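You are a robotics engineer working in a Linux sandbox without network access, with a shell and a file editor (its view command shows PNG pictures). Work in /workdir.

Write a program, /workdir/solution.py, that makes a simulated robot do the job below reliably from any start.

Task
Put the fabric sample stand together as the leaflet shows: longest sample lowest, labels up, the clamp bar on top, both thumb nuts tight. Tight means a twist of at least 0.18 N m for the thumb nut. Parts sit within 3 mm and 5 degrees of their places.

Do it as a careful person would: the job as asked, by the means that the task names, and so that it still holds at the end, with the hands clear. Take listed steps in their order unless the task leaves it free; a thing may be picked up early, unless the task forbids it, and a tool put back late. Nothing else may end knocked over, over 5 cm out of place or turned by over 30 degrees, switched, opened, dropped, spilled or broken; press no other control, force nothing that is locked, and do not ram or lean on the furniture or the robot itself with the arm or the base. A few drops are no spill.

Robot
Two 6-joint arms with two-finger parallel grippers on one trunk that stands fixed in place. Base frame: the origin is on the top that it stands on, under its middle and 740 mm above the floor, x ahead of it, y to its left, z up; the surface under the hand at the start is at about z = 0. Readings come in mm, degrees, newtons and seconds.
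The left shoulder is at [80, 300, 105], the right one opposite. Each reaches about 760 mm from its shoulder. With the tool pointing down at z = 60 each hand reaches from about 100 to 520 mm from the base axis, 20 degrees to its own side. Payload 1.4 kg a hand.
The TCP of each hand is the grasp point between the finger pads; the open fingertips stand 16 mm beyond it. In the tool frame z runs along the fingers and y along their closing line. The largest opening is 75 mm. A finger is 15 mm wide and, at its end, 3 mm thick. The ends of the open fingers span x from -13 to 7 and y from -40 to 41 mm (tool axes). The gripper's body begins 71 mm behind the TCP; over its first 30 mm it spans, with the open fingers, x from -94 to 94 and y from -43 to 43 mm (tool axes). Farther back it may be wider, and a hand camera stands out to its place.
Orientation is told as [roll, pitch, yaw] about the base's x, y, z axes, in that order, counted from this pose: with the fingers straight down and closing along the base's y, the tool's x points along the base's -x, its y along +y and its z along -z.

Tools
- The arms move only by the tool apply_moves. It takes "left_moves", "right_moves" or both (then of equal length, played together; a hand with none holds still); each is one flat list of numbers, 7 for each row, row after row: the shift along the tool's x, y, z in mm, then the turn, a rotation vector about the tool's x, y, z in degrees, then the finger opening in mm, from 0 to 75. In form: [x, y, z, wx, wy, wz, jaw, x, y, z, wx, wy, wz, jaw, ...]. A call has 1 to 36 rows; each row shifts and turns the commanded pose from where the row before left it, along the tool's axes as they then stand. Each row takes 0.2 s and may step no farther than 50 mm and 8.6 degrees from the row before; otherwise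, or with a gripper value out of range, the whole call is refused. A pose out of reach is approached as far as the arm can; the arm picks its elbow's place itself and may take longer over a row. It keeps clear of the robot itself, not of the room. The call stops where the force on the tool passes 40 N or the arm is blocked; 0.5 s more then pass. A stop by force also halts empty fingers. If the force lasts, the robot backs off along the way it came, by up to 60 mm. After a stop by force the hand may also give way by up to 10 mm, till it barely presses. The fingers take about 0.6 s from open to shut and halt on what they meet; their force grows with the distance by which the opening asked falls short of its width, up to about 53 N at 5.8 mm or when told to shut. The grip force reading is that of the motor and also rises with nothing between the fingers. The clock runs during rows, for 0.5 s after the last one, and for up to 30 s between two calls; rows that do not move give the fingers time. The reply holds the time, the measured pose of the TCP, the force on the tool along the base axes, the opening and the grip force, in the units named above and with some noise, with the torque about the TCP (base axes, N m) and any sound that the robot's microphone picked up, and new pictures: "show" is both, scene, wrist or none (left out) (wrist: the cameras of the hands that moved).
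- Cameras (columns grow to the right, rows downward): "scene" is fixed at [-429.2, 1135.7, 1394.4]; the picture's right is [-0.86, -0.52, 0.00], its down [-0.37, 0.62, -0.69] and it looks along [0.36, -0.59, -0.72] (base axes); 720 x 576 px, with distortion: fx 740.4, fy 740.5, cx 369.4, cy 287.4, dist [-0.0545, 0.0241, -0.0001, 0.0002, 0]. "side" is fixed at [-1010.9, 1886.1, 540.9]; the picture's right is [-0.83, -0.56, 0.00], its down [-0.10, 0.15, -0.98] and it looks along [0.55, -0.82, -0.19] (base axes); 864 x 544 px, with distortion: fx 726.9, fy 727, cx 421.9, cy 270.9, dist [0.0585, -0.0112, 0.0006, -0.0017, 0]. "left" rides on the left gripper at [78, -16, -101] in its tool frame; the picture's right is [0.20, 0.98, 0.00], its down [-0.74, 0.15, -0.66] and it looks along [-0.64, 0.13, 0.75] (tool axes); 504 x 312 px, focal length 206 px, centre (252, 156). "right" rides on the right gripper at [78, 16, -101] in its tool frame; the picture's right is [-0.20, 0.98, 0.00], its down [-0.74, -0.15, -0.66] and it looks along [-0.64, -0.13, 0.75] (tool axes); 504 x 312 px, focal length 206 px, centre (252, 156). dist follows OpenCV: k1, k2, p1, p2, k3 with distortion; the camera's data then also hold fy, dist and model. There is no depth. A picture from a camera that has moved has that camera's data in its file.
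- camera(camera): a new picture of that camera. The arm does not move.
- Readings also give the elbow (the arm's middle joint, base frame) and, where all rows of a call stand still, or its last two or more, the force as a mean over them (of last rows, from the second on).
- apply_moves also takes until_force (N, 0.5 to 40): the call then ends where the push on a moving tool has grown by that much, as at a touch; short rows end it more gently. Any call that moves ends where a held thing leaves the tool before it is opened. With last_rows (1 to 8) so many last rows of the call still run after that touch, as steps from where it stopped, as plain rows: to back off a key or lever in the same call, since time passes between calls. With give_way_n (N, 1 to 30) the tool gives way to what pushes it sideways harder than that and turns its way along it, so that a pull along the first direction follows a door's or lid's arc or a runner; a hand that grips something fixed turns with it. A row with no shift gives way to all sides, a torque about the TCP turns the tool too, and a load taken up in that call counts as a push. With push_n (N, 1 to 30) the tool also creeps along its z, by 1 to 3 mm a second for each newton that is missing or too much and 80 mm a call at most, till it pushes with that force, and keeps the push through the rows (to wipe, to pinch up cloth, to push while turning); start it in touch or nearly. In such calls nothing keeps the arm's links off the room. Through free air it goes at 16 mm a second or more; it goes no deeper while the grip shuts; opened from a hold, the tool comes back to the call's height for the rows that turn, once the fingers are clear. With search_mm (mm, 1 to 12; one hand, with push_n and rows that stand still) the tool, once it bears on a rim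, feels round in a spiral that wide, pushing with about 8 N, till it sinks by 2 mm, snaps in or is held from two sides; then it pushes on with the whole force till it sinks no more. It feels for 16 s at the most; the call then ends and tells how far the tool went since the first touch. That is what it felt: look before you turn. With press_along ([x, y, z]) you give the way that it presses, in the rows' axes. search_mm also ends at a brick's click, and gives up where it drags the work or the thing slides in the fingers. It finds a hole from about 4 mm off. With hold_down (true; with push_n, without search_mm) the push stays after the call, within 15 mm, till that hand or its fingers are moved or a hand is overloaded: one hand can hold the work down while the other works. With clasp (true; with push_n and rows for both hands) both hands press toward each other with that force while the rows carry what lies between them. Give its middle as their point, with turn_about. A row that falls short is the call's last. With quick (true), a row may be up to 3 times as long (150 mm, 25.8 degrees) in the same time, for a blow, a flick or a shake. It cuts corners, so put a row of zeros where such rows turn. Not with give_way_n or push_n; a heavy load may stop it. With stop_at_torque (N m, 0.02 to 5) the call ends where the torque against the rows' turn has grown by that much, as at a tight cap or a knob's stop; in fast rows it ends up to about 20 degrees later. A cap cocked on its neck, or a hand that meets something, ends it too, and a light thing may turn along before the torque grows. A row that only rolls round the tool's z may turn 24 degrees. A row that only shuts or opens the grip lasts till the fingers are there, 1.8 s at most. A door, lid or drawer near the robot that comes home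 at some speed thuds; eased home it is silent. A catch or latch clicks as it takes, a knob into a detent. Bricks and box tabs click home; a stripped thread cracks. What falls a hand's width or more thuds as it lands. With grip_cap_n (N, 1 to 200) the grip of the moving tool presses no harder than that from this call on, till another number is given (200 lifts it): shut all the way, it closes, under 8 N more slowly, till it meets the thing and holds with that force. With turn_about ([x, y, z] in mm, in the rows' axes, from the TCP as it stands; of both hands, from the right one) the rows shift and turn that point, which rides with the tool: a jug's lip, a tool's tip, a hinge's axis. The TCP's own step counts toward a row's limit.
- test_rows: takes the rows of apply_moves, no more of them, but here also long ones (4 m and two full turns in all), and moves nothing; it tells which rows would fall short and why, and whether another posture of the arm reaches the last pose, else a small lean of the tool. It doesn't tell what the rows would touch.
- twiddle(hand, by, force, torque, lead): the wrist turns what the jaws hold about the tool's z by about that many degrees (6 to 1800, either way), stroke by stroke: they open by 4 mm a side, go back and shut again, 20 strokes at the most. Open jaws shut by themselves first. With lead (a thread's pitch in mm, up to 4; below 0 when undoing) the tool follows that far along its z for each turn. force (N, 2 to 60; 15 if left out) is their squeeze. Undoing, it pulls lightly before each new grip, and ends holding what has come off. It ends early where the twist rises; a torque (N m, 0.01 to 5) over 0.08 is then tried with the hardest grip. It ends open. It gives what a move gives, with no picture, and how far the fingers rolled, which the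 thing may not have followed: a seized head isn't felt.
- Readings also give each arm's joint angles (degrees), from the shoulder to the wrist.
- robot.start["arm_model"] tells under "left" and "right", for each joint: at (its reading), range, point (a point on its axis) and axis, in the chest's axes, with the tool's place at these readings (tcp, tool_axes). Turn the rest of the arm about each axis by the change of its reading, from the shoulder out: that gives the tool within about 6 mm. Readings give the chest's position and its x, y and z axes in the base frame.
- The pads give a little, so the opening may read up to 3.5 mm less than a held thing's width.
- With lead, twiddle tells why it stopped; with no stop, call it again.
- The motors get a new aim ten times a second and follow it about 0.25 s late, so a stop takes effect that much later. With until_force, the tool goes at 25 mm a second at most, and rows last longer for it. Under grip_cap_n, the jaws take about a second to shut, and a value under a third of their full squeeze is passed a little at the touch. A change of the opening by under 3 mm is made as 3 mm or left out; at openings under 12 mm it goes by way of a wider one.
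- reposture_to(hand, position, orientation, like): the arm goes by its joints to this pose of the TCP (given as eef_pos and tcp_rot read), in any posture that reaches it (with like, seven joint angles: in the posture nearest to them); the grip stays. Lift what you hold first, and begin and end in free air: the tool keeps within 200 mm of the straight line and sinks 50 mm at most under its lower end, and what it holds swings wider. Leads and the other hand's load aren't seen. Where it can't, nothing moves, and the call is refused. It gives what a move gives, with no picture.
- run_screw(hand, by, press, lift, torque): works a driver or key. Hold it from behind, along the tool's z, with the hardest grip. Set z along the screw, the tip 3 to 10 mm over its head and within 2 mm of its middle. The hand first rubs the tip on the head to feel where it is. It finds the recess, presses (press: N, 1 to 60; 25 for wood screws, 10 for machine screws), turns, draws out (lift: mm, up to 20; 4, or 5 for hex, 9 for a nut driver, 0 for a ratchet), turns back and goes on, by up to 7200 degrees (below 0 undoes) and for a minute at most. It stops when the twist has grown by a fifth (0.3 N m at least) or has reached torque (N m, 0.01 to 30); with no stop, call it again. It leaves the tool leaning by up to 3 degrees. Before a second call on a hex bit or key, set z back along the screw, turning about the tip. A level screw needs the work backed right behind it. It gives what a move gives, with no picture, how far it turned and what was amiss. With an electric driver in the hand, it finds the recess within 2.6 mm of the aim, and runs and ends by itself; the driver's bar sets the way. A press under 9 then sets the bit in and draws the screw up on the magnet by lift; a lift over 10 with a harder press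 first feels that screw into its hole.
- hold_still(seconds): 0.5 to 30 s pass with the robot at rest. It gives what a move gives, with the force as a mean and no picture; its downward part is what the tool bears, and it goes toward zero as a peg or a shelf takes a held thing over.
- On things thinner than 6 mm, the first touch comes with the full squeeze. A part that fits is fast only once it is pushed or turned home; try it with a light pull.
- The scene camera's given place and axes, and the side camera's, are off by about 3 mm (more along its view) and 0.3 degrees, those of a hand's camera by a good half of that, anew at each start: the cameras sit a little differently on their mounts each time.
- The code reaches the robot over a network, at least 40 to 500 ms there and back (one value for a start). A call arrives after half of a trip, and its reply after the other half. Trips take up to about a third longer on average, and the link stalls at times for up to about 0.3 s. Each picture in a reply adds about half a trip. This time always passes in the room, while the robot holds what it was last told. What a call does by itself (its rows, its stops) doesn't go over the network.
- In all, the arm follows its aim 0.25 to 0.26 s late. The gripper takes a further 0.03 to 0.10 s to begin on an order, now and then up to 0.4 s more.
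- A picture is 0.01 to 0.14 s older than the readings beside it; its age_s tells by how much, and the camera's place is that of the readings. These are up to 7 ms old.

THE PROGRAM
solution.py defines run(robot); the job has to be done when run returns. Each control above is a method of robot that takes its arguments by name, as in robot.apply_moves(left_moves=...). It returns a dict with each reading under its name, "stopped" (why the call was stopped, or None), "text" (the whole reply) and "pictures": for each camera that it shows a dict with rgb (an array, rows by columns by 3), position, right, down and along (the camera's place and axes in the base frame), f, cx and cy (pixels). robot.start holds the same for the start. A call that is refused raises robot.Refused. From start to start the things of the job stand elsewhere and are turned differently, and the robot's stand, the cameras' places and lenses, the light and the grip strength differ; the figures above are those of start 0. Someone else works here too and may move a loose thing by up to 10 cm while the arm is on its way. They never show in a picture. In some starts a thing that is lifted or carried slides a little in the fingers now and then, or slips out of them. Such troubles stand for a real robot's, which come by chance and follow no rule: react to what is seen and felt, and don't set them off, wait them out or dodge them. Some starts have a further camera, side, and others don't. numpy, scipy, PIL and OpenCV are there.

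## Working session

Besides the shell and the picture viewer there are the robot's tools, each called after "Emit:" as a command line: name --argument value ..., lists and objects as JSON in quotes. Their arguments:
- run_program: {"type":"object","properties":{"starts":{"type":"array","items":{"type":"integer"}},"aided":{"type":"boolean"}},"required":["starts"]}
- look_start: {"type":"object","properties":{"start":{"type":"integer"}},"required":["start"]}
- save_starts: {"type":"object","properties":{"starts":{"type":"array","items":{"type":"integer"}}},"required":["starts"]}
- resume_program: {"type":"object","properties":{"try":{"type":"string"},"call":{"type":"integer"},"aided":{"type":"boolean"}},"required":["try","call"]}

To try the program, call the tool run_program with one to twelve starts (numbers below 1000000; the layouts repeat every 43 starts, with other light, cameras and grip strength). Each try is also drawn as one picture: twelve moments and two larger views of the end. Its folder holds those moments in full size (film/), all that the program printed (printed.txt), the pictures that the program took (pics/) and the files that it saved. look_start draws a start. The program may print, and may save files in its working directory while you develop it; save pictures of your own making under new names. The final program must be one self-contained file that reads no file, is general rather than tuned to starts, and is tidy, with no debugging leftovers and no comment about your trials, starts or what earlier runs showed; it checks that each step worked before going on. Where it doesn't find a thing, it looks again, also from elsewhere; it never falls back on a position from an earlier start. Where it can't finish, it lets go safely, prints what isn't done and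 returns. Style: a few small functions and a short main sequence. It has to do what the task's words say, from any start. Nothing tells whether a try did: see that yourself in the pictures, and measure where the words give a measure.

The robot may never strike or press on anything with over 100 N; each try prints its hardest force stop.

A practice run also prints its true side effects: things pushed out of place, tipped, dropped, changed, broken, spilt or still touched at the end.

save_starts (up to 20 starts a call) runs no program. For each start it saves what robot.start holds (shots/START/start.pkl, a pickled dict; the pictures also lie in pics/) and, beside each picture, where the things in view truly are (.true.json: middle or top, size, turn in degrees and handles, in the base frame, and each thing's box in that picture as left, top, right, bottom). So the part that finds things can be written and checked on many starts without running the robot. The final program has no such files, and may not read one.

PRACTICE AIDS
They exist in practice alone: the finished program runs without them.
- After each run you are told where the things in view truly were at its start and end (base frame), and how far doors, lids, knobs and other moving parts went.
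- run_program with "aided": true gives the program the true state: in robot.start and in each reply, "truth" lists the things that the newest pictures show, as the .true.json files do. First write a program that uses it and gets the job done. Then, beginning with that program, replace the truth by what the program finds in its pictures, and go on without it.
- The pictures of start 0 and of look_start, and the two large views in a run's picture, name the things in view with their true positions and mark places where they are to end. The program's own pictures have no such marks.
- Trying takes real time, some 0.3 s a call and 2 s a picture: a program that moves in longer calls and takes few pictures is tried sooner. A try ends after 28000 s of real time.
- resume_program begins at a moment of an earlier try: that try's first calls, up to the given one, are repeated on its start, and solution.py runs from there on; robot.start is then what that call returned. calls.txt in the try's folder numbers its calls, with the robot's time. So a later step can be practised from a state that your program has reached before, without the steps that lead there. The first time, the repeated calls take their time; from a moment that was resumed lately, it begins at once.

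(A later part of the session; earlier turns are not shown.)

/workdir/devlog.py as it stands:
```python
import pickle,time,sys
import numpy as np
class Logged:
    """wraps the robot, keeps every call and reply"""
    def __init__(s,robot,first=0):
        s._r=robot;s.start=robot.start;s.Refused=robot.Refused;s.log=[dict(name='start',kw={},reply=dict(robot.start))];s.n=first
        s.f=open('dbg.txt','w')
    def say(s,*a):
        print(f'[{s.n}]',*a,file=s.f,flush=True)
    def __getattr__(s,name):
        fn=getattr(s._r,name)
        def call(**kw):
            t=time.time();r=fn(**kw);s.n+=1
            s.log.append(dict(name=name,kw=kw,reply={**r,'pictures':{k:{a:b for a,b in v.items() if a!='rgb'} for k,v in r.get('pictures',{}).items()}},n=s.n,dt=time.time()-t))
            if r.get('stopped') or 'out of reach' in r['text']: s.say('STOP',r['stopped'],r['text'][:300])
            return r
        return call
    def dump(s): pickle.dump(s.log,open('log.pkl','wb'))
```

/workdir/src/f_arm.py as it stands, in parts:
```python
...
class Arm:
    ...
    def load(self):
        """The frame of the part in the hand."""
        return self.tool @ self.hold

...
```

```bash
cd /workdir; grep -v "  tap\|  obs\|  open M" runs/026_start0/dbg.txt | cut -c1-230 | awk 'NR<=140' | grep -v "  grip\|  held d" | head -70
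```

```text
[15] LEAFLET [567.1  27.1   0.    0.6] foot [365.2  23.1   0.    0.6]
[20] PLAN t=29 navy sample [ 327.6 -239.9    0.     0.1] ('mount', 'right', 0.9, array([ 25.1,   0. ,   0. , 180. ]), 24, array([-3. ,  0. , 19.8,  0. ]))
[27]  over [ 0.5  0.7 14.8  0.1  0.2 -0.1] [ 327.8 -241.4    0.    -0.1] [([326.0, -241.0, 4.0], -90.0, 0)]
[40]  threaded right navy sample [-0.9 -0.2] bias [-0.7 -0.1] q [ 47.8  35.2  62.1  68.  -16.7 -44.6]
[41]  let go [360.4  21.1  21.6   0.8] [360.8  20.4  19.8   0.4] [([361.0, 20.0, 24.0], -90.0, 0)]
[43] PLAN t=54 teal sample [351.2 142.6   0.    3.3] ('mount', 'left', 0.5, array([ 18.1,   0. ,   0. , 180. ]), 20, array([ 7.5,  0. , 27.8,  0. ]))
[50]  over [ 0.6 -0.6 15.5  0.1  0.1 -0.1] [351.6 141.7   0.    3.2] [([351.0, 142.0, 4.0], -87.0, 0)]
[63]  threaded left teal sample [0.1 0. ] bias [-0.5 -0.1] q [-42.4  30.8  68.7  68.1  14.   41.2]
[64]  let go [374.   19.5  27.8   0.7] [372.8  19.7  27.8   0.3] [([372.0, 20.0, 32.0], -89.0, 0)]
[66] PLAN t=79 green sample [382.4 448.1   0.  136.2] ('mount', 'left', 2.1, array([ 30.7,   0. ,   0. , 180. ]), 20, array([18. ,  0. , 35.8,  0. ]))
[71]  over [ 1.9  0.6 15.1  0.1 -0.5  0. ] [381.8 448.1   0.  136.2] [([382.0, 447.0, 4.0], 46.0, 0)]
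[82]  threaded left green sample [-0.4  0.5] bias [-0.5  0.2] q [-40.1  37.   59.1  71.9  13.   38. ]
[83]  let go [383.1  19.7  37.1   0.7] [382.4  20.4  35.8   0.2] [([383.0, 20.0, 41.0], -90.0, 1)]
[85] PLAN t=101 yellow sample [ 361.3 -113.2    0.   -22.6] ('mount', 'left', 0.5, array([  6.3,   0. ,   0. , 180. ]), 24, array([28.5,  0. , 43.8,  0. ]))
[90]  over [-0.3 -2.4 19.9 -0.3 -0.3 -0.1] [ 361.4 -112.9    0.   -22.6] [([361.0, -112.0, 4.0], -113.0, 0)]
[102]  threaded left yellow sample [0.5 0.6] bias [0.1 0.3] q [-41.7  28.7  73.3  62.   14.9  40.1]
[103]  let go [396.1  20.4  46.8   0.8] [394.   20.6  43.8   0.3] [([394.0, 20.0, 51.0], -89.0, 2)]
[105] PLAN t=124 red sample [424.4 258.6   0.   -0.6] ('mount', 'left', 0.3, array([ -6.5,   0. ,   0. , 180. ]), 20, array([39. ,  0. , 51.8,  0. ]))
[110]  over [-0.7 -1.3 15.7 -0.   0.1  0. ] [424.3 258.5   0.   -0.6] [([425.0, 258.0, 4.0], -91.0, 0)]
[124]  threaded left red sample [ 1.5 -0. ] bias [ 0.5 -0.3] q [-41.4  33.6  64.9  69.7  14.   40.3]
[125] TROUBLE the red sample sticks on the posts
[131]  let go [414.3 125.3   0.4  -0.6] [414.3 125.3   0.4  -0.6] [([415.0, 126.0, 5.0], -91.0, 2)]
[133] PLAN t=158 red sample [414.3 125.3   0.   -0.6] ('mount', 'left', 0.4, array([ -6.5,   0. ,   0. , 180. ]), 20, array([39. ,  0. , 51.8,  0. ]))
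[138]  over [ 0.3  0.8 16.2 -0.1 -0.1 -0. ] [415.2 125.9   0.   -0.6] [([415.0, 126.0, 4.0], -91.0, 0)]
[151]  threaded left red sample [ 0.4 -0.4] bias [ 0.2 -0.8] q [-41.3  33.7  64.8  69.7  13.6  40.6]
[152]  let go [405.8  19.8  53.2   0.7] [404.1  19.2  51.8   0.3] [([405.0, 20.0, 57.0], -89.0, 1)]
[154] PLAN t=180 beige sample [ 448.9 -393.2    0.   -49.4] ('mount', 'right', 0.7, array([-12.1,   0. ,   0. , 180. ]), 24, array([49.5,  0. , 59.8,  0. ]))
[161]  over [ 0.8 -0.6 15.6  0.1 -0.2 -0. ] [ 447.7 -393.5    0.   -49.5] [([448.0, -393.0, 4.0], -140.0, 0)]
[175]  threaded right beige sample [-1.1 -0.3] bias [-1.1 -0.3] q [ 46.5  38.5  56.3  70.4 -16.7 -43. ]
[176]  let go [411.4  19.   62.3   0.6] [412.4  19.1  59.8   0.2] [([414.0, 20.0, 65.0], -89.0, 1)]
[178] PLAN t=210 grey sample [ 237.5 -381.5    0.   143. ] ('lay', 'right', 3.0, array([ 0.,  0.,  0., -0.]), 0, array([ 190., -125.,    0., -100.]))
[183]  over [-0.1 -0.8 13.9  0.1 -0.   0. ] [ 237.4 -381.7    0.   143.1] [([239.0, -382.0, 4.0], 53.0, 0)]
[191]  let go [ 188.5 -125.6    0.6  -99.6] [ 188.5 -125.6    0.6  -99.6] [([190.0, -122.0, 5.0], 170.0, 1)]
[193] PLAN t=226 grey sample [ 188.5 -125.6    0.   -99.6] ('mount', 'left', 0.4, array([-12.5,   0. ,   0. , 180. ]), 20, array([60. ,  0. , 67.8,  0. ]))
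[200]  over [-0.2  0.2 16.3  0.1 -0.1  0.2] [ 188.9 -124.3    0.   -99.5] [([190.0, -122.0, 4.0], 170.0, 0)]
[211]  threaded left grey sample [ 0.8 -1. ] bias [ 0.2 -1.4] q [-40.3  37.8  58.5  72.4  13.3  39.1]
[212]  let go [425.1  19.3  69.    0.5] [424.   18.3  67.8   0.1] [([424.0, 20.0, 73.0], -89.0, 1)]
[214] PLAN t=252 clamp bar [119.9 -58.1   0.   42.8] ('mount', 'left', 0.6, array([26.,  0.,  0., -0.]), 20, array([ 71. ,   0. ,  75.8, 180. ]))
[219]  over [-1.2 -0.3 17.4 -0.1 -0.2  0. ] [119.9 -58.2   0.   42.6] [([121.0, -56.0, 5.0], 132.0, 0)]
[298]  threaded left clamp bar [ 2.4 -0.3] bias [ 1.1 -0.7] q [-40.2  36.2  59.8  71.8  12.5  38.4]
[299]  let go [ 438.    20.    75.7 -179.5] [ 436.7   18.9   75.8 -179.9] [([435.0, 20.0, 83.0], -90.0, 2)]
[301] PLAN t=383 first thumb nut [499.6 -69.7   0.    0.2] ('mount', 'right', 0.3, array([   1.4,    0.8,    0. , -150. ]), 33, array([100. ,   0. ,  91.5,  15. ]))
[308]  over [ 0.1 -0.8 25.5 -0.  -0.3  0.1] [499.7 -69.5   0.    0.2] [([84.0, 121.0, 9.0], -24.0, 0), ([500.0, -70.0, 9.0], -24.0, 0)]
[424]  threaded right first thumb nut None bias [-1.1 -0.3] q [37.7 36.9 61.1 51.3  5.8  6.4]
[544]  threaded right first thumb nut None bias [-1.1 -0.3] q [38.1 37.7 59.8 52.2  4.2  6.6]
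[649]  threaded right first thumb nut None bias [-1.1 -0.3] q [38.6 36.7 61.5 51.2  2.4  7.1]
[650] TROUBLE the first thumb nut didn't go onto the posts
[656]  let go [469.  -73.4   1.8   0.1] [469.  -73.4   1.8   0.1] [([84.0, 121.0, 9.0], -24.0, 0), ([469.0, -72.0, 11.0], -19.0, 4)]
[658] PLAN t=979 first thumb nut [469.  -73.4   0.    0.1] ('mount', 'right', 0.3, array([   1.4,    0.8,    0. , -150. ]), 33, array([100. ,   0. ,  91.5,  15. ]))
[662] TROUBLE the first thumb nut isn't where it was
[667] PLAN t=987 first thumb nut [468.8 -73.2   0.    0. ] ('mount', 'right', 0.3, array([   1.4,    0.8,    0. , -150. ]), 33, array([100. ,   0. ,  91.5,  15. ]))
[671] TROUBLE the first thumb nut isn't where it was
[676] PLAN t=996 first thumb nut [468.5 -73.1   0.    0. ] ('mount', 'right', 0.3, array([   1.4,    0.8,    0. , -150. ]), 33, array([100. ,   0. ,  91.5,  15. ]))
[681]  over [ 0.8 -1.1 26.3 -0.  -0.2  0.1] [467.8 -73.5   0.    0. ] [([84.0, 121.0, 9.0], -24.0, 0), ([470.0, -72.0, 9.0], -20.0, 0)]
[788]  threaded right first thumb nut None bias [-1.1 -0.3] q [37.6 29.9 74.3 39.9  4.6  6.9]
[851]  threaded right first thumb nut [-1.  -3.5] bias [-0.6 -2.5] q [37.5 28.6 77.9 36.7  4.9  6.7]
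[851]  let go [462.2  16.   93.3  15. ] [462.2  16.   91.5  15.1] [([84.0, 121.0, 9.0], -24.0, 0), ([465.0, 16.0, 100.0], -1.0, 0)]
```

View /workdir/runs/026_start177/film.png

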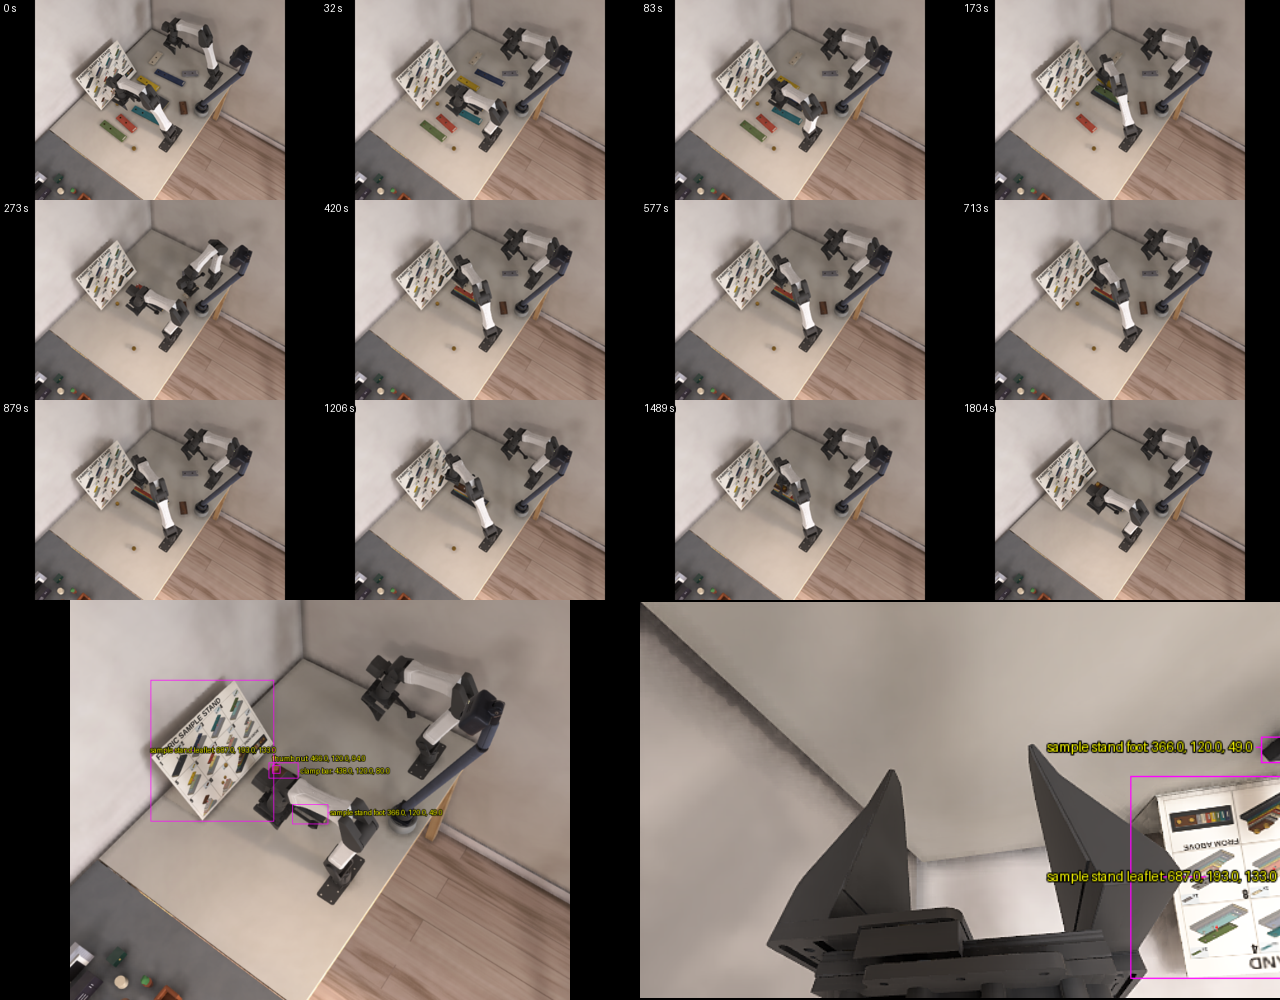

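```bash
cd /workdir && ls -l --time-style=full-iso runs/026_start0/{o0001.pkl,dbg.txt,film.png,log.pkl} runs/026_start177/{o0001.pkl,dbg.txt,film.png} solution.py | cut -c24-; tail -1 runs/026_start0/dbg.txt; tail -1 runs/026_start177/dbg.txt; du -sh runs/026*; df -h /workdir | tail -1; grep -A400 "^\[851\]  let go" runs/026_start0/dbg.txt | cut -c1-150 | grep "open M" | awk '{print $6}' | tr '\n' ' ' | cut -c1-600; echo; grep "open M" runs/026_start177/dbg.txt | cut -c1-60 | tail -60 | awk '{printf "%s ", $0}' | sed 's/open M//g' | cut -c1-3000
```

```text
t   65104 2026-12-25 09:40:01.554006337 +0000 runs/026_start0/dbg.txt
t 1129912 1970-01-01 00:00:00.000000000 +0000 runs/026_start0/film.png
t 9972250 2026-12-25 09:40:01.686006337 +0000 runs/026_start0/log.pkl
t  622577 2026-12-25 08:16:21.738992228 +0000 runs/026_start0/o0001.pkl
t   35673 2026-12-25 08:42:54.870006337 +0000 runs/026_start177/dbg.txt
t 1145276 1970-01-01 00:00:00.000000000 +0000 runs/026_start177/film.png
t  619644 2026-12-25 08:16:21.885930509 +0000 runs/026_start177/o0001.pkl
t   76694 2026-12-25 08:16:05.361842262 +0000 solution.py
[1590] END t=5021 clock 3381.2 [('left', array([ 0.6,  0.7, -0.1,  0.2, -0.9, -3.8])), ('right', array([ 0.2, -0.1,  0.8, -0.5,  0.6, -0.3]))]
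[803] END t=1594 clock 1804.2 [('left', array([ 0.5,  1.1,  0.1,  4.6, -1.8, -1.2])), ('right', array([-0.2,  0.1, -0.3, -1.3,  0.8,  1.7]))]
73M	runs/026_start0
60M	runs/026_start177
/dev/vda        252G  2.7G   79G   4% /
0.01] 0.08] 0.04] 0.04] 0.02] 0.03] 0.04] 0.04] 0.03] 0.08] 0.07] 0.04] 0.05] 0.06] 0.06] 0.06] 0.08] 0.04] 0.06] 0.05] 0.07] 0.08] 0.08] 0.05] 0.25] 0.13] 0.27] 0.25] 0.21] 0.22] 0.2] 0.26] 0.28] 0.23] 0.24] 0.26] 0.23] 0.21] 0.18] 0.25] 0.22] 0.25] 0.14] 0.24] 0.24] 0.26] 0.22] 0.28] 0.23] 0.22] 0.24] 0.24] 0.22] 0.23] 0.18] 0.19] 0.22] 0.22] 0.18] 0.21] 0.18] 0.25] 0.22] 0.23] 0.22] 0.22] 0.24] 0.22] 0.25] 0.26] 0.28] 0.23] 0.25] 0.25] 0.12] 0.27] 0.24] 0.26] 0.24] 0.2] 0.26] 0.27] 0.26] 0.22] 0.2] 0.23] 0.23] 0.22] 0.23] 0.24] 0.23] 0.23] 0.27] 0.24] 0.18] 0.25] 0.19] 0.16] 0.26] 0.24] 0.2

[448]    [0.1, 0.32, -0.09] [2.3, -2.2, 3.1] 49.0 [465]    [0.17, 0.29, 0.03] [2.9, -0.3, 3.9] 49.0 [488]    [-0.07, -0.04, -0.01] [-0.1, -0.2, 3.5] 48.8 [513]    [-0.07, -0.17, -0.02] [-1.1, 1.0, 6.2] 49.0 [533]    [0.02, 0.02, -0.07] [0.9, -1.1, 0.5] 49.0 [555]    [0.05, 0.06, 0.03] [-2.5, 0.6, -0.2] 25.7 [562]    [0.12, -0.06, 0.02] [-2.4, -0.3, 0.7] 25.6 [566]    [0.08, 0.17, 0.04] [-1.5, 0.4, 0.3] 25.6 [570]    [-0.03, -0.29, 0.05] [-3.8, 1.8, 0.0] 25.6 [574]    [0.03, -0.02, 0.04] [-2.3, 0.3, 0.3] 25.6 [578]    [0.1, 0.18, 0.03] [-2.2, 0.8, 0.0] 25.6 [582]    [0.11, 0.11, 0.04] [-2.1, 0.8, 3.4] 25.6 [586]    [0.01, -0.02, 0.06] [-2.7, 0.4, 0.1] 25.6 [590]    [-0.02, -0.12, 0.05] [-3.6, 0.5, 0.6] 25.6 [594]    [0.07, 0.22, 0.03] [-2.1, 0.0, -0.3] 25.6 [598]    [-0.07, -0.12, 0.06] [-3.4, 1.0, 0.4] 25.6 [602]    [-0.02, -0.2, 0.04] [-3.1, 2.2, -1.0] 25.6 [606]    [0.0, 0.24, 0.04] [-2.6, 1.0, 0.8] 25.6 [610]    [0.12, 0.21, 0.05] [-2.1, 0.7, -0.2] 25.7 [614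]    [-0.02, -0.19, 0.03] [-3.7, 1.1, 0.1] 25.6 [618]    [0.11, 0.3, 0.03] [-1.9, 0.1, -0.3] 25.6 [622]    [-0.05, -0.18, 0.06] [-3.0, 0.5, 0.8] 25.6 [626]    [-0.11, -0.23, 0.08] [-4.5, 1.7, -0.2] 25.4 [630]    [-0.03, -0.09, 0.06] [-3.1, 1.2, 0.0] 25.6 [634]    [0.04, 0.24, 0.03] [-2.2, -0.3, 0.5] 25.6 [638]    [-0.07, -0.17, 0.05] [-2.9, 1.3, -0.5] 25.6 [642]    [0.01, -0.03, 0.07] [-3.3, 0.9, -0.2] 25.6 [646]    [0.07, -0.07, 0.07] [-2.8, 0.2, -0.7] 25.6 [650]    [0.03, 0.2, 0.07] [-2.3, 1.0, -0.3] 25.6 [654]    [0.06, 0.2, 0.27] [-1.6, 0.3, 0.4] 25.6 [658]    [-0.02, 0.08, 0.64] [-2.7, 0.8, 0.3] 25.7 [682]    [0.13, -0.03, -0.03] [-0.5, -0.7, 2.0] 25.9 [689]    [0.17, 0.04, 0.07] [-1.0, -0.6, 0.1] 25.6 [693]    [0.05, 0.06, 0.06] [-1.6, 0.0, 0.3] 25.6 [697]    [0.12, -0.03, 0.05] [-1.7, -0.7, 0.7] 25.6 [701]    [0.07, -0.04, 0.04] [-2.8, 0.0, -0.2] 25.6 [705]    [0.2, -0.08, 0.07] [-2.1, -0.3, -0.1] 25.6 [709]    [0.18, -0.02, 0.05] [-1.5, 0.1, 0.4] 25.6 [713]    [0.14, -0.03, 0.09] [-2.7, -0.2, -0.1] 25.6 [717]    [0.16, 0.18, 0.04] [-1.2, -1.6, 2.8] 25.6 [721]    [0.16, 0.04, 0.03] [-2.0, 0.2, -0.4] 25.6 [725]    [0.11, -0.13, 0.03] [-2.9, 0.3, 0.1] 25.6 [729]    [0.19, 0.16, 0.07] [-0.8, -0.3, 0.3] 25.6 [733]    [0.16, 0.15, 0.06] [-1.0, 0.0, 3.5] 25.6 [737]    [0.12, 0.14, 0.04] [-1.0, 0.0, 1.6] 25.6 [741]    [0.16, 0.17, 0.06] [-1.3, 0.3, 0.8] 25.6 [745]    [0.21, 0.11, 0.06] [-1.9, -0.4, 0.4] 25.6 [749]    [0.11, -0.13, 0.07] [-3.2, -0.4, 0.4] 25.6 [753]    [0.16, 0.15, 0.05] [-0.9, 0.5, 0.0] 25.6 [757]    [0.2, 0.08, 0.05] [-2.2, -0.1, 0.7] 25.6 [761]    [-0.1, -0.28, 0.04] [-3.4, 0.9, -1.1] 25.6 [765]    [0.14, -0.05, 0.01] [-2.7, 0.6, 0.3] 25.6 [769]    [0.1, 0.21, 0.03] [-1.4, -0.7, 0.7] 25.6 [773]    [0.13, 0.14, 0.03] [-1.2, -0.6, 0.7] 25.6 [777]    [0.19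, 0.16, 0.1] [-1.3, -1.1, 3.1] 25.6 [781]    [0.03, -0.14, 0.12] [-2.1, -0.4, -0.2] 25.6 [785]    [0.16, 0.13, 0.1] [-1.5, 0.5, 0.5] 25.6 [789]    [0.0, -0.04, 0.16] [-2.5, 0.2, 0.3] 25.9 [793]    [0.04, -0.03, 0.78] [-2.4,
```

```bash
cd /workdir && python3 - <<'E'
import pickle,numpy as np
for s in (0,177):
    L=pickle.load(open(f'runs/026_start{s}/log.pkl','rb'))
    out=[]
    for i,e in enumerate(L[1:-1],1):
        if e['name']!='apply_moves': continue
        side=[k for k in e['kw'] if k.endswith('moves')][0][:-6]
        m=e['kw'][side+'_moves']
        if m[-1]==0 and len(m)>7*10 and 'moves' in str(L[i+1]['kw'].keys()) and list(L[i+1]['kw'].values())[0][-1]==44:
            r=e['reply'];nut=[t for t in r.get('truth',[]) if 'nut' in t['name']]
            out.append(f"{e['n']}:{r[side+'_moment'][2]:.2f}/{r[side+'_width']:.0f}/{r[side+'_eef_pos'][2]:.0f}/"+','.join(f"{t['centre'][2]:.0f}@{t['yaw']:.0f}" for t in nut if t['centre'][2]>50))
    print(s,' '.join(out[:62]))
E
```

```text
0 858:0.08/26/106/100@-90 862:0.04/26/110/100@-179 866:0.04/26/109/99@93 870:0.02/26/109/99@6 874:0.03/26/109/99@-83 878:0.04/26/109/99@-172 882:0.04/26/108/98@98 886:0.03/26/108/98@9 890:0.08/26/108/98@-81 894:0.07/26/108/98@-171 898:0.04/26/107/97@100 902:0.05/26/107/97@10 906:0.06/26/107/97@-80 910:0.06/26/108/97@-170 914:0.06/26/107/96@100 918:0.08/26/107/96@10 922:0.04/26/105/96@-80 926:0.06/26/105/96@-170 930:0.05/26/106/95@100 934:0.07/26/105/95@10 938:0.08/26/105/95@-80 942:0.08/26/105/95@-170 946:0.05/26/105/94@101 950:0.25/26/105/94@11 954:0.13/26/105/94@-77 958:0.27/26/105/94@-166 962:0.25/26/105/94@179 966:0.21/26/105/94@179 970:0.22/26/105/94@179 974:0.20/26/105/94@179 978:0.26/26/105/94@179 982:0.28/26/105/94@179 986:0.23/26/105/94@179 990:0.24/26/105/94@179 994:0.26/26/105/94@179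 998:0.23/26/105/94@179 1002:0.21/26/105/94@179 1006:0.18/26/105/94@179 1010:0.25/26/105/94@178 1014:0.22/26/105/94@178 1018:0.25/26/105/94@178 1022:0.14/26/105/94@178 1026:0.24/26/105/94@178 1030:0.24/26/105/94@178 1034:0.26/26/105/94@178 1042:0.22/26/105/94@178 1046:0.28/26/105/94@178 1050:0.23/26/105/94@178 1054:0.22/26/105/94@178 1058:0.24/26/105/94@178 1062:0.24/26/105/94@178 1066:0.22/26/105/94@178 1070:0.23/26/105/94@178 1074:0.18/26/105/94@178 1078:0.19/26/105/94@178 1082:0.22/26/105/94@178 1086:0.22/26/105/94@178 1090:0.18/26/105/94@178 1094:0.21/26/105/94@178 1098:0.18/26/105/94@178 1102:0.25/26/105/94@178 1106:0.22/26/105/94@178
177 562:0.02/26/112/100@98 566:0.04/26/115/100@8 570:0.05/26/115/99@-82 574:0.04/26/115/99@-173 578:0.03/26/114/99@97 582:0.04/26/115/99@8 586:0.06/26/114/98@-82 590:0.05/26/113/98@-172 594:0.03/26/114/98@98 598:0.06/26/113/98@8 602:0.04/26/112/97@-83 606:0.04/26/114/97@-173 610:0.05/26/111/97@97 614:0.03/26/112/97@7 618:0.03/26/112/96@-83 622:0.06/26/112/96@-173 626:0.08/25/112/96@97 630:0.06/26/112/96@7 634:0.03/26/111/95@-83 638:0.05/26/111/95@-173 642:0.07/26/110/95@97 646:0.07/26/110/95@7 650:0.07/26/110/94@-82 654:0.27/26/110/94@-171 658:0.64/26/110/94@103 689:0.07/26/111/100@33,94@103 693:0.06/26/113/100@-57,94@103 697:0.05/26/113/99@-147,94@103 701:0.04/26/113/99@123,94@103 705:0.07/26/112/99@32,94@103 709:0.05/26/112/99@-57,94@103 713:0.09/26/112/98@-147,94@103 717:0.04/26/111/98@123,94@103 721:0.03/26/110/98@33,94@103 725:0.03/26/111/98@-58,94@103 729:0.07/26/110/97@-147,94@103 733:0.06/26/111/97@123,94@103 737:0.04/26/110/97@33,94@103 741:0.06/26/110/97@-57,94@103 745:0.06/26/108/96@-147,94@103 749:0.07/26/110/96@123,94@103 753:0.05/26/109/96@33,94@103 757:0.05/26/109/96@-57,94@103 761:0.04/26/109/95@-147,94@103 765:0.01/26/109/95@123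,94@103 769:0.03/26/108/95@33,94@103 773:0.03/26/108/95@-57,94@103 777:0.10/26/108/94@-147,94@103 781:0.12/26/108/94@124,94@103 785:0.10/26/108/94@34,94@104 789:0.16/26/108/94@-47,94@104 793:0.78/26/108/94@-48,94@104 800:0.50/26/108/94@-48,94@22
```

```bash
cd /workdir && grep -A400 "^\[851\]  let go" runs/026_start0/dbg.txt | grep "  grip" | sed -n '1p;2p;10p;24p;27p;28p;40p;47p;48p' | cut -c1-150; echo; grep "  grip" runs/026_start177/dbg.txt | tail -56 | sed -n '1p;2p;3p;24,30p;53,56p' | cut -c1-150; python3 - <<'E'
import pickle,numpy as np
for s,ns in ((0,(946,962,966,1042)),(177,(654,658,793,800))):
    L=pickle.load(open(f'runs/026_start{s}/log.pkl','rb'))
    for n in ns:
        r=L[n]['reply'];side=[k for k in L[n]['kw'] if k.endswith('moves')][0][:-6]
        print(s,n,side,r[side+'_finger_force'],r[side+'_width'],r[side+'_tcp_rot'],r[side+'_joint angles'],r[side+'_moment'],r[side+'_ft_force'],len(L[n]['kw'][side+'_moves'])//7,round(L[n]['dt'],1),[round(L[n+k]['dt'],1) for k in (1,2,3)], round(L[n+4]['reply']['clock']-r['clock'],1))
E
```

```text
[857]   grip 25.9 53.3 tip [462.8  20.   93.4] F [2.8, 1.9, -1.0] M [-0.04, -0.12, 0.0]
[861]   grip 25.9 53.5 tip [462.9  18.3  97.9] F [-1.4, -1.5, 0.0] M [-0.06, -0.01, -0.02]
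[893]   grip 25.6 53.1 tip [462.3  17.5  95.3] F [-2.1, -0.9, -0.3] M [-0.1, -0.15, -0.02]
[949]   grip 25.6 53.1 tip [462.3  19.   92.7] F [-1.1, 0.1, 0.7] M [-0.17, 0.09, 0.01]
[961]   grip 25.8 52.8 tip [461.6  17.5  92.2] F [-3.7, -1.3, 0.2] M [-0.07, -0.18, 0.0]
[965]   grip 26.1 52.9 tip [461.6  17.9  92.4] F [-1.7, 0.0, 0.1] M [0.0, 0.38, -0.01]
[1013]   grip 25.9 53.0 tip [461.3  17.8  92.3] F [-1.4, -1.5, 0.4] M [0.03, 0.13, -0.09]
[1045]   grip 25.9 53.7 tip [461.2  17.5  92.2] F [-2.7, -2.3, -0.2] M [-0.02, -0.01, -0.11]
[1049]   grip 26.1 52.6 tip [461.1  17.7  92.3] F [-1.8, 0.6, 0.2] M [-0.05, 0.41, -0.04]

[522]   grip 49.0 50.1 tip [413.8 226.3   3.6] F [-0.2, -0.8, 8.7] M [0.05, 0.1, -0.02]
[542]   grip 25.7 50.9 tip [530.1 296.6   4.2] F [-1.3, -1.4, 7.0] M [-0.02, 0.1, -0.02]
[561]   grip 25.7 50.9 tip [467.8 121.4  93.3] F [-0.9, -0.9, 4.3] M [0.35, 0.05, 0.0]
[645]   grip 25.6 51.3 tip [465.6 121.3  91.2] F [-3.7, 0.6, 0.1] M [-0.04, -0.17, -0.07]
[649]   grip 25.6 51.2 tip [466.3 121.3  91.3] F [-1.6, 1.0, -0.4] M [0.04, -0.08, -0.05]
[653]   grip 25.6 50.6 tip [467.2 121.   91.2] F [-2.6, 0.6, 0.1] M [0.11, 0.0, -0.07]
[657]   grip 25.7 51.2 tip [465.9 121.5  91.4] F [-3.5, 0.4, 0.1] M [-0.04, -0.13, 0.01]
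[667]   grip 25.9 50.6 tip [217.3 503.    5.8] F [-1.4, -1.9, 14.4] M [-0.21, 0.01, -0.04]
[688]   grip 25.6 50.9 tip [411.1 120.7  94.4] F [0.6, -1.5, -0.6] M [0.03, 0.05, -0.01]
[692]   grip 25.6 51.5 tip [408.7 120.1  96. ] F [-1.8, 0.1, -0.1] M [0.01, -0.02, -0.02]
[784]   grip 25.6 51.3 tip [408.7 119.7  90.5] F [-1.8, -0.9, -0.4] M [-0.1, -0.05, -0.05]
[788]   grip 25.6 50.6 tip [407.5 119.5  89.3] F [-3.2, -0.1, 0.5] M [-0.12, -0.14, -0.06]
[792]   grip 25.9 51.5 tip [408.8 120.5  90.6] F [-1.4, -0.4, -0.1] M [-0.2, -0.09, -0.01]
[799]   grip 25.9 50.7 tip [466.5 120.   89.5] F [-0.3, -0.2, 4.9] M [-0.03, -0.09, 0.08]
0 946 right 53.0 25.6 [-0.2, -32.5, -5.5] [43.1, 41.7, 0.0, 54.1, 61.6, 114.0, 43.9] [-0.24, 0.16, 0.05] [-1.7, -1.5, -0.1] 14 9.4 [2.9, 6.1, 3.5] 10.1
0 962 right 53.1 25.9 [0.0, -32.7, -5.4] [43.0, 41.7, 0.0, 54.2, 61.0, 113.9, 43.5] [-0.04, 0.01, 0.25] [-1.5, -2.4, 0.9] 14 7.2 [2.8, 6.4, 3.8] 10.0
0 966 right 52.9 25.9 [-0.3, -33.0, -5.4] [43.0, 42.1, 0.0, 53.6, 61.2, 114.3, 43.4] [-0.03, 0.01, 0.21] [-0.8, -3.9, -0.5] 15 8.5 [2.8, 6.3, 3.0] 10.0
0 1042 right 53.2 25.9 [-0.4, -32.8, -5.6] [42.9, 42.1, 0.0, 53.5, 61.6, 114.2, 43.7] [-0.04, 0.03, 0.22] [-0.7, -2.8, 0.2] 15 9.3 [2.8, 7.3, 3.2] 10.1
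177 654 left 51.0 25.6 [3.3, -15.9, -66.8] [25.7, 34.1, 0.0, 62.9, 68.7, 82.2, -39.6] [0.06, 0.2, 0.27] [-1.6, 0.3, 0.4] 15 8.1 [2.0, 2.6, 2.2] 11.3Traceback (most recent call last):
  File "<stdin>", line 6, in <module>
KeyError: 'clock'
```

```bash
cd /workdir && for s in 0 177; do echo == $s; grep "  tap\|threaded" runs/026_start$s/dbg.txt | awk '/tap/{n++} /threaded/{print n, $0; n=0}' | cut -c1-110; done; grep "  tap\|held\|HELD" runs/026_start0/dbg.txt | awk -F'[][]' '$2>305 && $2<345' | cut -c1-220
```

```text
== 0
2 [40]  threaded right navy sample [-0.9 -0.2] bias [-0.7 -0.1] q [ 47.8  35.2  62.1  68.  -16.7 -44.6]
2 [63]  threaded left teal sample [0.1 0. ] bias [-0.5 -0.1] q [-42.4  30.8  68.7  68.1  14.   41.2]
2 [82]  threaded left green sample [-0.4  0.5] bias [-0.5  0.2] q [-40.1  37.   59.1  71.9  13.   38. ]
2 [102]  threaded left yellow sample [0.5 0.6] bias [0.1 0.3] q [-41.7  28.7  73.3  62.   14.9  40.1]
2 [124]  threaded left red sample [ 1.5 -0. ] bias [ 0.5 -0.3] q [-41.4  33.6  64.9  69.7  14.   40.3]
2 [151]  threaded left red sample [ 0.4 -0.4] bias [ 0.2 -0.8] q [-41.3  33.7  64.8  69.7  13.6  40.6]
3 [175]  threaded right beige sample [-1.1 -0.3] bias [-1.1 -0.3] q [ 46.5  38.5  56.3  70.4 -16.7 -43. ]
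2 [211]  threaded left grey sample [ 0.8 -1. ] bias [ 0.2 -1.4] q [-40.3  37.8  58.5  72.4  13.3  39.1]
32 [298]  threaded left clamp bar [ 2.4 -0.3] bias [ 1.1 -0.7] q [-40.2  36.2  59.8  71.8  12.5  38.4]
41 [424]  threaded right first thumb nut None bias [-1.1 -0.3] q [37.7 36.9 61.1 51.3  5.8  6.4]
41 [544]  threaded right first thumb nut None bias [-1.1 -0.3] q [38.1 37.7 59.8 52.2  4.2  6.6]
41 [649]  threaded right first thumb nut None bias [-1.1 -0.3] q [38.6 36.7 61.5 51.2  2.4  7.1]
41 [788]  threaded right first thumb nut None bias [-1.1 -0.3] q [37.6 29.9 74.3 39.9  4.6  6.9]
25 [851]  threaded right first thumb nut [-1.  -3.5] bias [-0.6 -2.5] q [37.5 28.6 77.9 36.7  4.9  6.7]
== 177
2 [37]  threaded left navy sample [0.2 0. ] bias [ 0.3 -0.3] q [-34.   10.6  97.4  55.9  13.3  31.3]
2 [58]  threaded left teal sample [-0.4 -0.6] bias [-0.1 -0.8] q [-29.9  20.7  83.9  65.8   7.4  29. ]
2 [77]  threaded left green sample [-0.4 -0.2] bias [-0.1 -1.4] q [-30.4  21.5  83.3  66.2   8.4  29.1]
2 [96]  threaded left yellow sample [-1.1  0.6] bias [-0.2 -0.9] q [-29.5  21.1  84.6  65.8   6.3  29.2]
2 [115]  threaded left red sample [-0.6 -0.5] bias [-0.7 -1.3] q [-29.5  23.6  80.3  67.4   7.8  28.9]
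41 [260]  threaded left beige sample None bias [-0.7 -1.3] q [-29.   21.8  80.9  66.9   6.3  28.8]
41 [361]  threaded left beige sample None bias [-0.7 -1.3] q [-28.8  23.4  78.5  69.6   4.9  28.6]
32 [447]  threaded left beige sample [2.5 0.7] bias [ 1.2 -0.3] q [-27.2  28.4  72.7  74.2   3.2  27.2]
2 [487]  threaded left grey sample [ 1.3 -0.1] bias [ 1.  -0.1] q [-29.2  22.2  81.7  66.4   7.4  28.7]
2 [506]  threaded left clamp bar [0.9 0.9] bias [1.3 0.4] q [-25.8  31.8  67.4  71.9   5.   25.3]
2 [532]  threaded left clamp bar [1.8 1.1] bias [ 1.4 -0.1] q [-29.1  23.4  80.2  68.1   7.2  29.2]
3 [555]  threaded left first thumb nut [ 3.  -0.2] bias [1.4 0.4] q [-24.6  23.5  80.9  54.6  -2.4  -4.4]
4 [682]  threaded left second thumb nut [3.4 0.4] bias [2.6 0.4] q [-28.2  19.2  85.5  61.7  -1.5  -0.9]
[311]   held d [-1.3 -0.1 -1.9  0.8 -2.4 -0.6] [15.   0.5] holes 0 tip [2.5 3.5 3.2] load [499.5 -69.5   2.5   0.2] [([84.0, 121.0, 9.0], -24.0, 0), ([501.0, -69.0, 9.0], -24.0, 0)]
[314]   held d [ 1.9  1.7 -0.2 -0.1  0.9  0.2] [15.   0.7] holes 0 tip [4.8 2.9 4.1] load [459.  -88.5 115.2  15.1] [([84.0, 121.0, 9.0], -24.0, 0), ([462.0, -86.0, 121.0], -9.0, 3)]
[318]   tap [-5.4  3.9] [-5.   4.3  2.4] hov z 8.7 rot [-0.5  0.7 -0.1] F [-3.2, -2.0, 3.1]
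[320]   tap [-1.1 -0.3] [-2.2 -0.9  1.5] hov z 10.9 rot [-0.6  0.8  0.2] F [-1.1, -2.1, 2.2]
[322]   tap [-0.9 -0.3] [-0.3 -0.1  1.3] hov z 9.5 rot [-0.5  0.9  0.1] F [-1.6, -2.0, 2.1]
[324]   tap [-1.6  0.2] [-1.3 -0.4  2.6] hov z 8.7 rot [-0.3  0.7  0. ] F [-3.6, -2.2, 4.0]
[329]   tap [-1.6  0.7] [-2.8  2.3  2.6] hov z 9.8 rot [-0.6  0.5  0.1] F [-2.6, -1.6, 2.9]
[331]   tap [-1.6  0.7] [-2.5  1.5  2.6] hov z 12.8 rot [-0.4  0.6  0.1] F [-2.0, -1.1, 4.4]
[334]   tap [-1.4  0.7] [-1.5  1.1  2.6] hov z 11.0 rot [-0.2  0.4 -0. ] F [-2.5, -2.7, 1.9]
[336]   tap [-0.6 -1.3] [-0.1 -1.1  2.5] hov z 11.6 rot [-0.4  0.7  0. ] F [-3.4, -3.0, 1.1]
[338]   tap [-1.1 -1.5] [-1.5 -1.8  2.4] hov z 8.6 rot [-0.6  0.7  0. ] F [-2.1, -2.9, 2.4]
[341]   tap [-2.1  0.2] [-1.9  1.   2.5] hov z 13.8 rot [-0.5  0.7 -0.2] F [-2.1, -2.3, 3.1]
[343]   tap [-0.4  1. ] [-0.2  0.9  2.6] hov z 8.8 rot [-0.5  0.6  0.2] F [-3.8, -2.4, 0.6]
```

```bash
cd /workdir && grep "PLAN\|held\|HELD\|obs\|over\|let go" runs/026_start177/dbg.txt | awk -F'[][]' '$2>105 && $2<490' | cut -c1-200; grep "tap" runs/026_start177/dbg.txt | awk -F'[][]' '($2>130 && $2<160) || ($2>435 && $2<450)' | cut -c1-130;  echo; grep "PLAN\|held\|HELD\|obs\|over\|let go" runs/026_start0/dbg.txt | awk -F'[][]' '$2>213 && $2<300' | cut -c1-200;  grep "tap" runs/026_start0/dbg.txt | awk -F'[][]' '($2>213 && $2<242) || ($2>292 && $2<300)' | cut -c1-130
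```

```text
[107]   held d [ 1.8  1.   0.3  0.1 -0.3  0.1] [37.  1.] holes 2 tip [ 8.4 -0.1  4.6] load [374.2 381.4  -0.3  -9.1] [([375.0, 381.0, 4.0], -98.0, 0)]
[110]   held d [-0.   0.  -0.1  0.6  0.2 -0.5] [38.  1.] holes 2 tip [ 8.4 -0.3  4.5] load [399.4 223.8 112.6   0.2] [([400.0, 224.0, 117.0], -90.0, 1)]
[110]   obs left dcam 0.1 0.0 foot | lost 
[116]  let go [402.1 120.2  52.3   0.3] [401.1 118.8  51.8  -0.2] [([403.0, 120.0, 57.0], -90.0, 1)]
[118] PLAN t=154 beige sample [ 547.  -218.2    0.    93.5] ('lay', 'right', 3.7, array([ 0.,  0.,  0., -0.]), 0, array([ 140., -100.,    0., -100.]))
[122]   obs right dcam 4.9 0.6 beig | lost 
[124]   obs right dcam 0.4 0.1 beig | lost 
[126]  over [ 0.5 -2.3 19.6  0.1 -1.7 -0.4] [ 550.1 -216.6    0.    93.7] [([551.0, -217.0, 4.0], 4.0, 0)]
[129]   held d [ 0.5 -1.6  1.2  0.9  0.7  0.1] [39.   0.9] holes 2 tip [-0.6 -0.4  0. ] load [ 548.7 -216.2   -1.3   93.7] [([550.0, -217.0, 4.0], 4.0, 0)]
[132]   held d [-0.1 -0.   0.1 -1.6 -0.6  0.2] [39.   0.9] holes 2 tip [-0.4 -0.4  0.1] load [ 142.8  -95.3   27.4 -100.7] [([144.0, -97.0, 31.0], 170.0, 1)]
[132]   obs right dcam 1.0 0.2 foot | lost 
[134]  let go [ 142.2 -102.3    0.1 -100. ] [ 142.2 -102.3    0.1 -100. ] [([144.0, -104.0, 5.0], 170.0, 2)]
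[136] PLAN t=175 beige sample [ 142.2 -102.3    0.  -100. ] ('mount', 'left', 0.2, array([  0.,   0.,   0., 180.]), 15, array([49.5,  0. , 59.8,  0. ]))
[140]   obs left dcam 0.8 0.2 beig grey | lost 
[142]   obs left dcam 1.2 0.2 beig grey | lost 
[143]  over [-0.1 -0.7 16.9 -0.4 -0.3 -0.3] [ 142.7 -102.6    0.   -99.4] [([144.0, -103.0, 4.0], 170.0, 0)]
[146]   held d [ 0.3 -1.   0.4  0.7  0.  -0.9] [54.   0.8] holes 2 tip [-0.2 -0.6  4.7] load [ 140.7 -102.4   -0.5  -98.8] [([142.0, -104.0, 4.0], 171.0, 0)]
[149]   held d [-3.7  0.7  3.5 -0.9  0.1  0.3] [47.   0.9] holes 2 tip [-4.7 -1.3  7.2] load [420.4 228.5 118.2   0.1] [([416.0, 227.0, 124.0], -90.0, 1)]
[149]   obs left dcam 0.0 0.0 foot | lost 
[263]   held d [-0.4  0.2  1.4 -0.  -2.4  0. ] [49.   0.7] holes 2 tip [-5.  -1.4  8.6] load [415.3 226.2 109.   -0.1] [([411.0, 225.0, 116.0], -90.0, 2)]
[263]   obs left dcam 0.1 0.0 foot | lost 
[364]   held d [ 0.1 -0.1  0.5  0.1 -3.2  0.1] [49.   0.7] holes 2 tip [-4.6 -1.4  9.4] load [414.1 225.9 113.   -0.1] [([410.0, 225.0, 120.0], -90.0, 2)]
[364]   obs left dcam 0.0 0.0 foot | lost 
[448]  let go [417.3 123.   57.4   0.3] [416.1 121.4  59.8  -0. ] [([414.0, 120.0, 66.0], -90.0, 2)]
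[450] PLAN t=660 grey sample [ 238.7 -241.3    0.    37.7] ('lay', 'right', 2.9, array([ 12.5,   0. ,   0. , 180. ]), 0, array([390., -50.,   0., -20.]))
[454]   obs right dcam 1.7 0.1 foot grey | lost 
[456]   obs right dcam 0.8 0.1 grey | lost 
[457]  over [ 0.6 -0.  14.1  0.2  0.4  0.1] [ 238.5 -241.7    0.    37.2] [([239.0, -242.0, 4.0], -53.0, 0)]
[460]   held d [-1.2 -0.6  1.1 -0.4 -0.8 -0.2] [32.  1.] holes 2 tip [11.1  0.2  1.1] load [ 239.8 -241.3   -1.3   37.4] [([239.0, -243.0, 4.0], -53.0, 0)]
[463]   held d [ 0.2  0.2 -1.   0.1  1.1  0.2] [32.  1.] holes 2 tip [11.3  0.   0.3] load [389.3 -49.2  40.  -20.4] [([391.0, -48.0, 45.0], -111.0, 1)]
[463]   obs right dcam 0.7 0.2 foot | lost 
[465]  let go [391.6 -50.2   0.3 -20.4] [391.6 -50.2   0.3 -20.4] [([392.0, -51.0, 5.0], -111.0, 1)]
[467] PLAN t=678 grey sample [391.6 -50.2   0.  -20.4] ('mount', 'left', 0.2, array([-12.5,   0. ,   0. , 180. ]), 15, array([60. ,  0. , 67.8,  0. ]))
[471]   obs left dcam 0.6 0.1 foot grey | lost 
[473]   obs left dcam 0.5 0.0 foot grey | lost 
[474]  over [ 0.1 -1.7 18.  -0.1 -0.4 -0.1] [390.3 -48.9   0.  -20.7] [([392.0, -51.0, 4.0], -111.0, 0)]
[477]   held d [0.8 0.4 0.3 0.7 1.  0.2] [39.   0.8] holes 2 tip [-11.6  -0.5   3. ] load [389.5 -48.   -0.4 -21. ] [([393.0, -50.0, 4.0], -111.0, 0)]
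[480]   held d [-3.2  0.4  3.7  0.  -0.7 -0.2] [37.  1.] holes 2 tip [-15.6  -0.9   5.9] load [428.8 227.2 109.5  -0. ] [([428.0, 227.0, 113.0], -90.0, 1)]
[480]   obs left dcam 0.2 0.1 foot | lost 
[488]  let go [425.7 121.3  67.1   0.3] [425.5 120.1  67.8  -0.1] [([425.0, 120.0, 72.0], -90.0, 1)]
[155]   tap [-0.7  4.7] [-2.8  4.2 -3.1] hov z 7.5 rot [0.8 1.7 0. ] F [-3.1, 1.1, 3.7]
[157]   tap [-0.7 -1.3] [-1.5 -1.2 -3.3] hov z 11.3 rot [1.1 1.8 0. ] F [-2.4, 1.0, 2.6]
[437]   tap [-0.7  1.2] [-1.3  1.2 -6.4] hov z 10.1 rot [1.1 2.2 0.2] F [-2.7, 1.4, 2.9]
[440]   tap [-1.2 -0.6] [-1.5 -0.3 -6.4] hov z 9.9 rot [ 1.  2. -0.] F [-1.9, 1.6, 2.0]
[442]   tap [ 0.  -3.3] [-0.2 -4.6 -6.1] hov z 9.8 rot [1.  1.9 0.1] F [-2.9, 0.0, 2.6]
[445]   tap [ 0.  -3.1] [-0.1 -1.9 -6.3] hov z 9.7 rot [1.1 2.  0.1] F [-2.5, 1.1, 3.4]
[447]   tap [ 1.8 -0.8] [  2.2   0.2 -12.1] hov z 11.5 rot [1.2 2.8 0.1] F [-1.2, -0.4, 0.2]

[214] PLAN t=252 clamp bar [119.9 -58.1   0.   42.8] ('mount', 'left', 0.6, array([26.,  0.,  0., -0.]), 20, array([ 71. ,   0. ,  75.8, 180. ]))
[216]   obs left dcam 0.6 0.1 clam | lost 
[218]   obs left dcam 0.3 0.0 clam | lost 
[219]  over [-1.2 -0.3 17.4 -0.1 -0.2  0. ] [119.9 -58.2   0.   42.6] [([121.0, -56.0, 5.0], 132.0, 0)]
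[222]   held d [ 0.1 -0.7  0.8  0.1 -0.1 -0.2] [34.  1.] holes 2 tip [26.7 -0.5  2.8] load [120.2 -58.1  -0.8  42.7] [([121.0, -56.0, 5.0], 133.0, 0)]
[225]   held d [-1.4  0.8  1.8  0.2 -0.5 -0.9] [28.  1.] holes 2 tip [28.6 -0.1  4.3] load [ 436.8  126.2  117.3 -178.8] [([434.0, 126.0, 124.0], -89.0, 1)]
[225]   obs left dcam 0.4 0.1 foot firs | lost 
[299]  let go [ 438.    20.    75.7 -179.5] [ 436.7   18.9   75.8 -179.9] [([435.0, 20.0, 83.0], -90.0, 2)]
[228]   tap [0.2 4.6] [-0.2  4.3 -1.5] hov z 7.0 rot [0.9 1.2 0.2] F [-1.1, -0.6, 3.6]
[230]   tap [ 0.2 -1.4] [-0.3 -1.9 -2. ] hov z 4.3 rot [1.2 1.1 0.1] F [-3.0, 1.9, 1.6]
[232]   tap [ 0.4 -0.9] [-0.5 -0.4 -1.9] hov z 7.9 rot [1.  1.2 0.2] F [-1.8, 1.4, 1.8]
[234]   tap [ 0.9 -1.1] [ 0.2 -1.9 -2.3] hov z 6.9 rot [0.9 0.9 0.1] F [-2.1, 1.7, 1.4]
[236]   tap [ 0.9 -0.9] [ 0.7  0.  -2. ] hov z 6.3 rot [1.  1.  0.1] F [-2.1, 0.5, 1.6]
[239]   tap [ 1.2 -1.4] [ 2.1 -0.9 -2.4] hov z 12.8 rot [0.9 1.2 0.2] F [-3.1, 2.7, 1.3]
[241]   tap [ 0.9 -1.4] [ 1.  -0.9 -2.6] hov z 8.4 rot [1.  1.1 0.1] F [-1.6, 0.3, 2.6]
[295]   tap [-1.8  0.1] [-0.9  0.4 -2.7] hov z 11.3 rot [0.7 0.9 0. ] F [-2.0, 1.7, 1.7]
[298]   tap [2.4 0.1] [ 1.6 -0.3 -6.2] hov z 7.2 rot [1.4 1.2 0.1] F [-1.5, 1.0, -0.5]
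```

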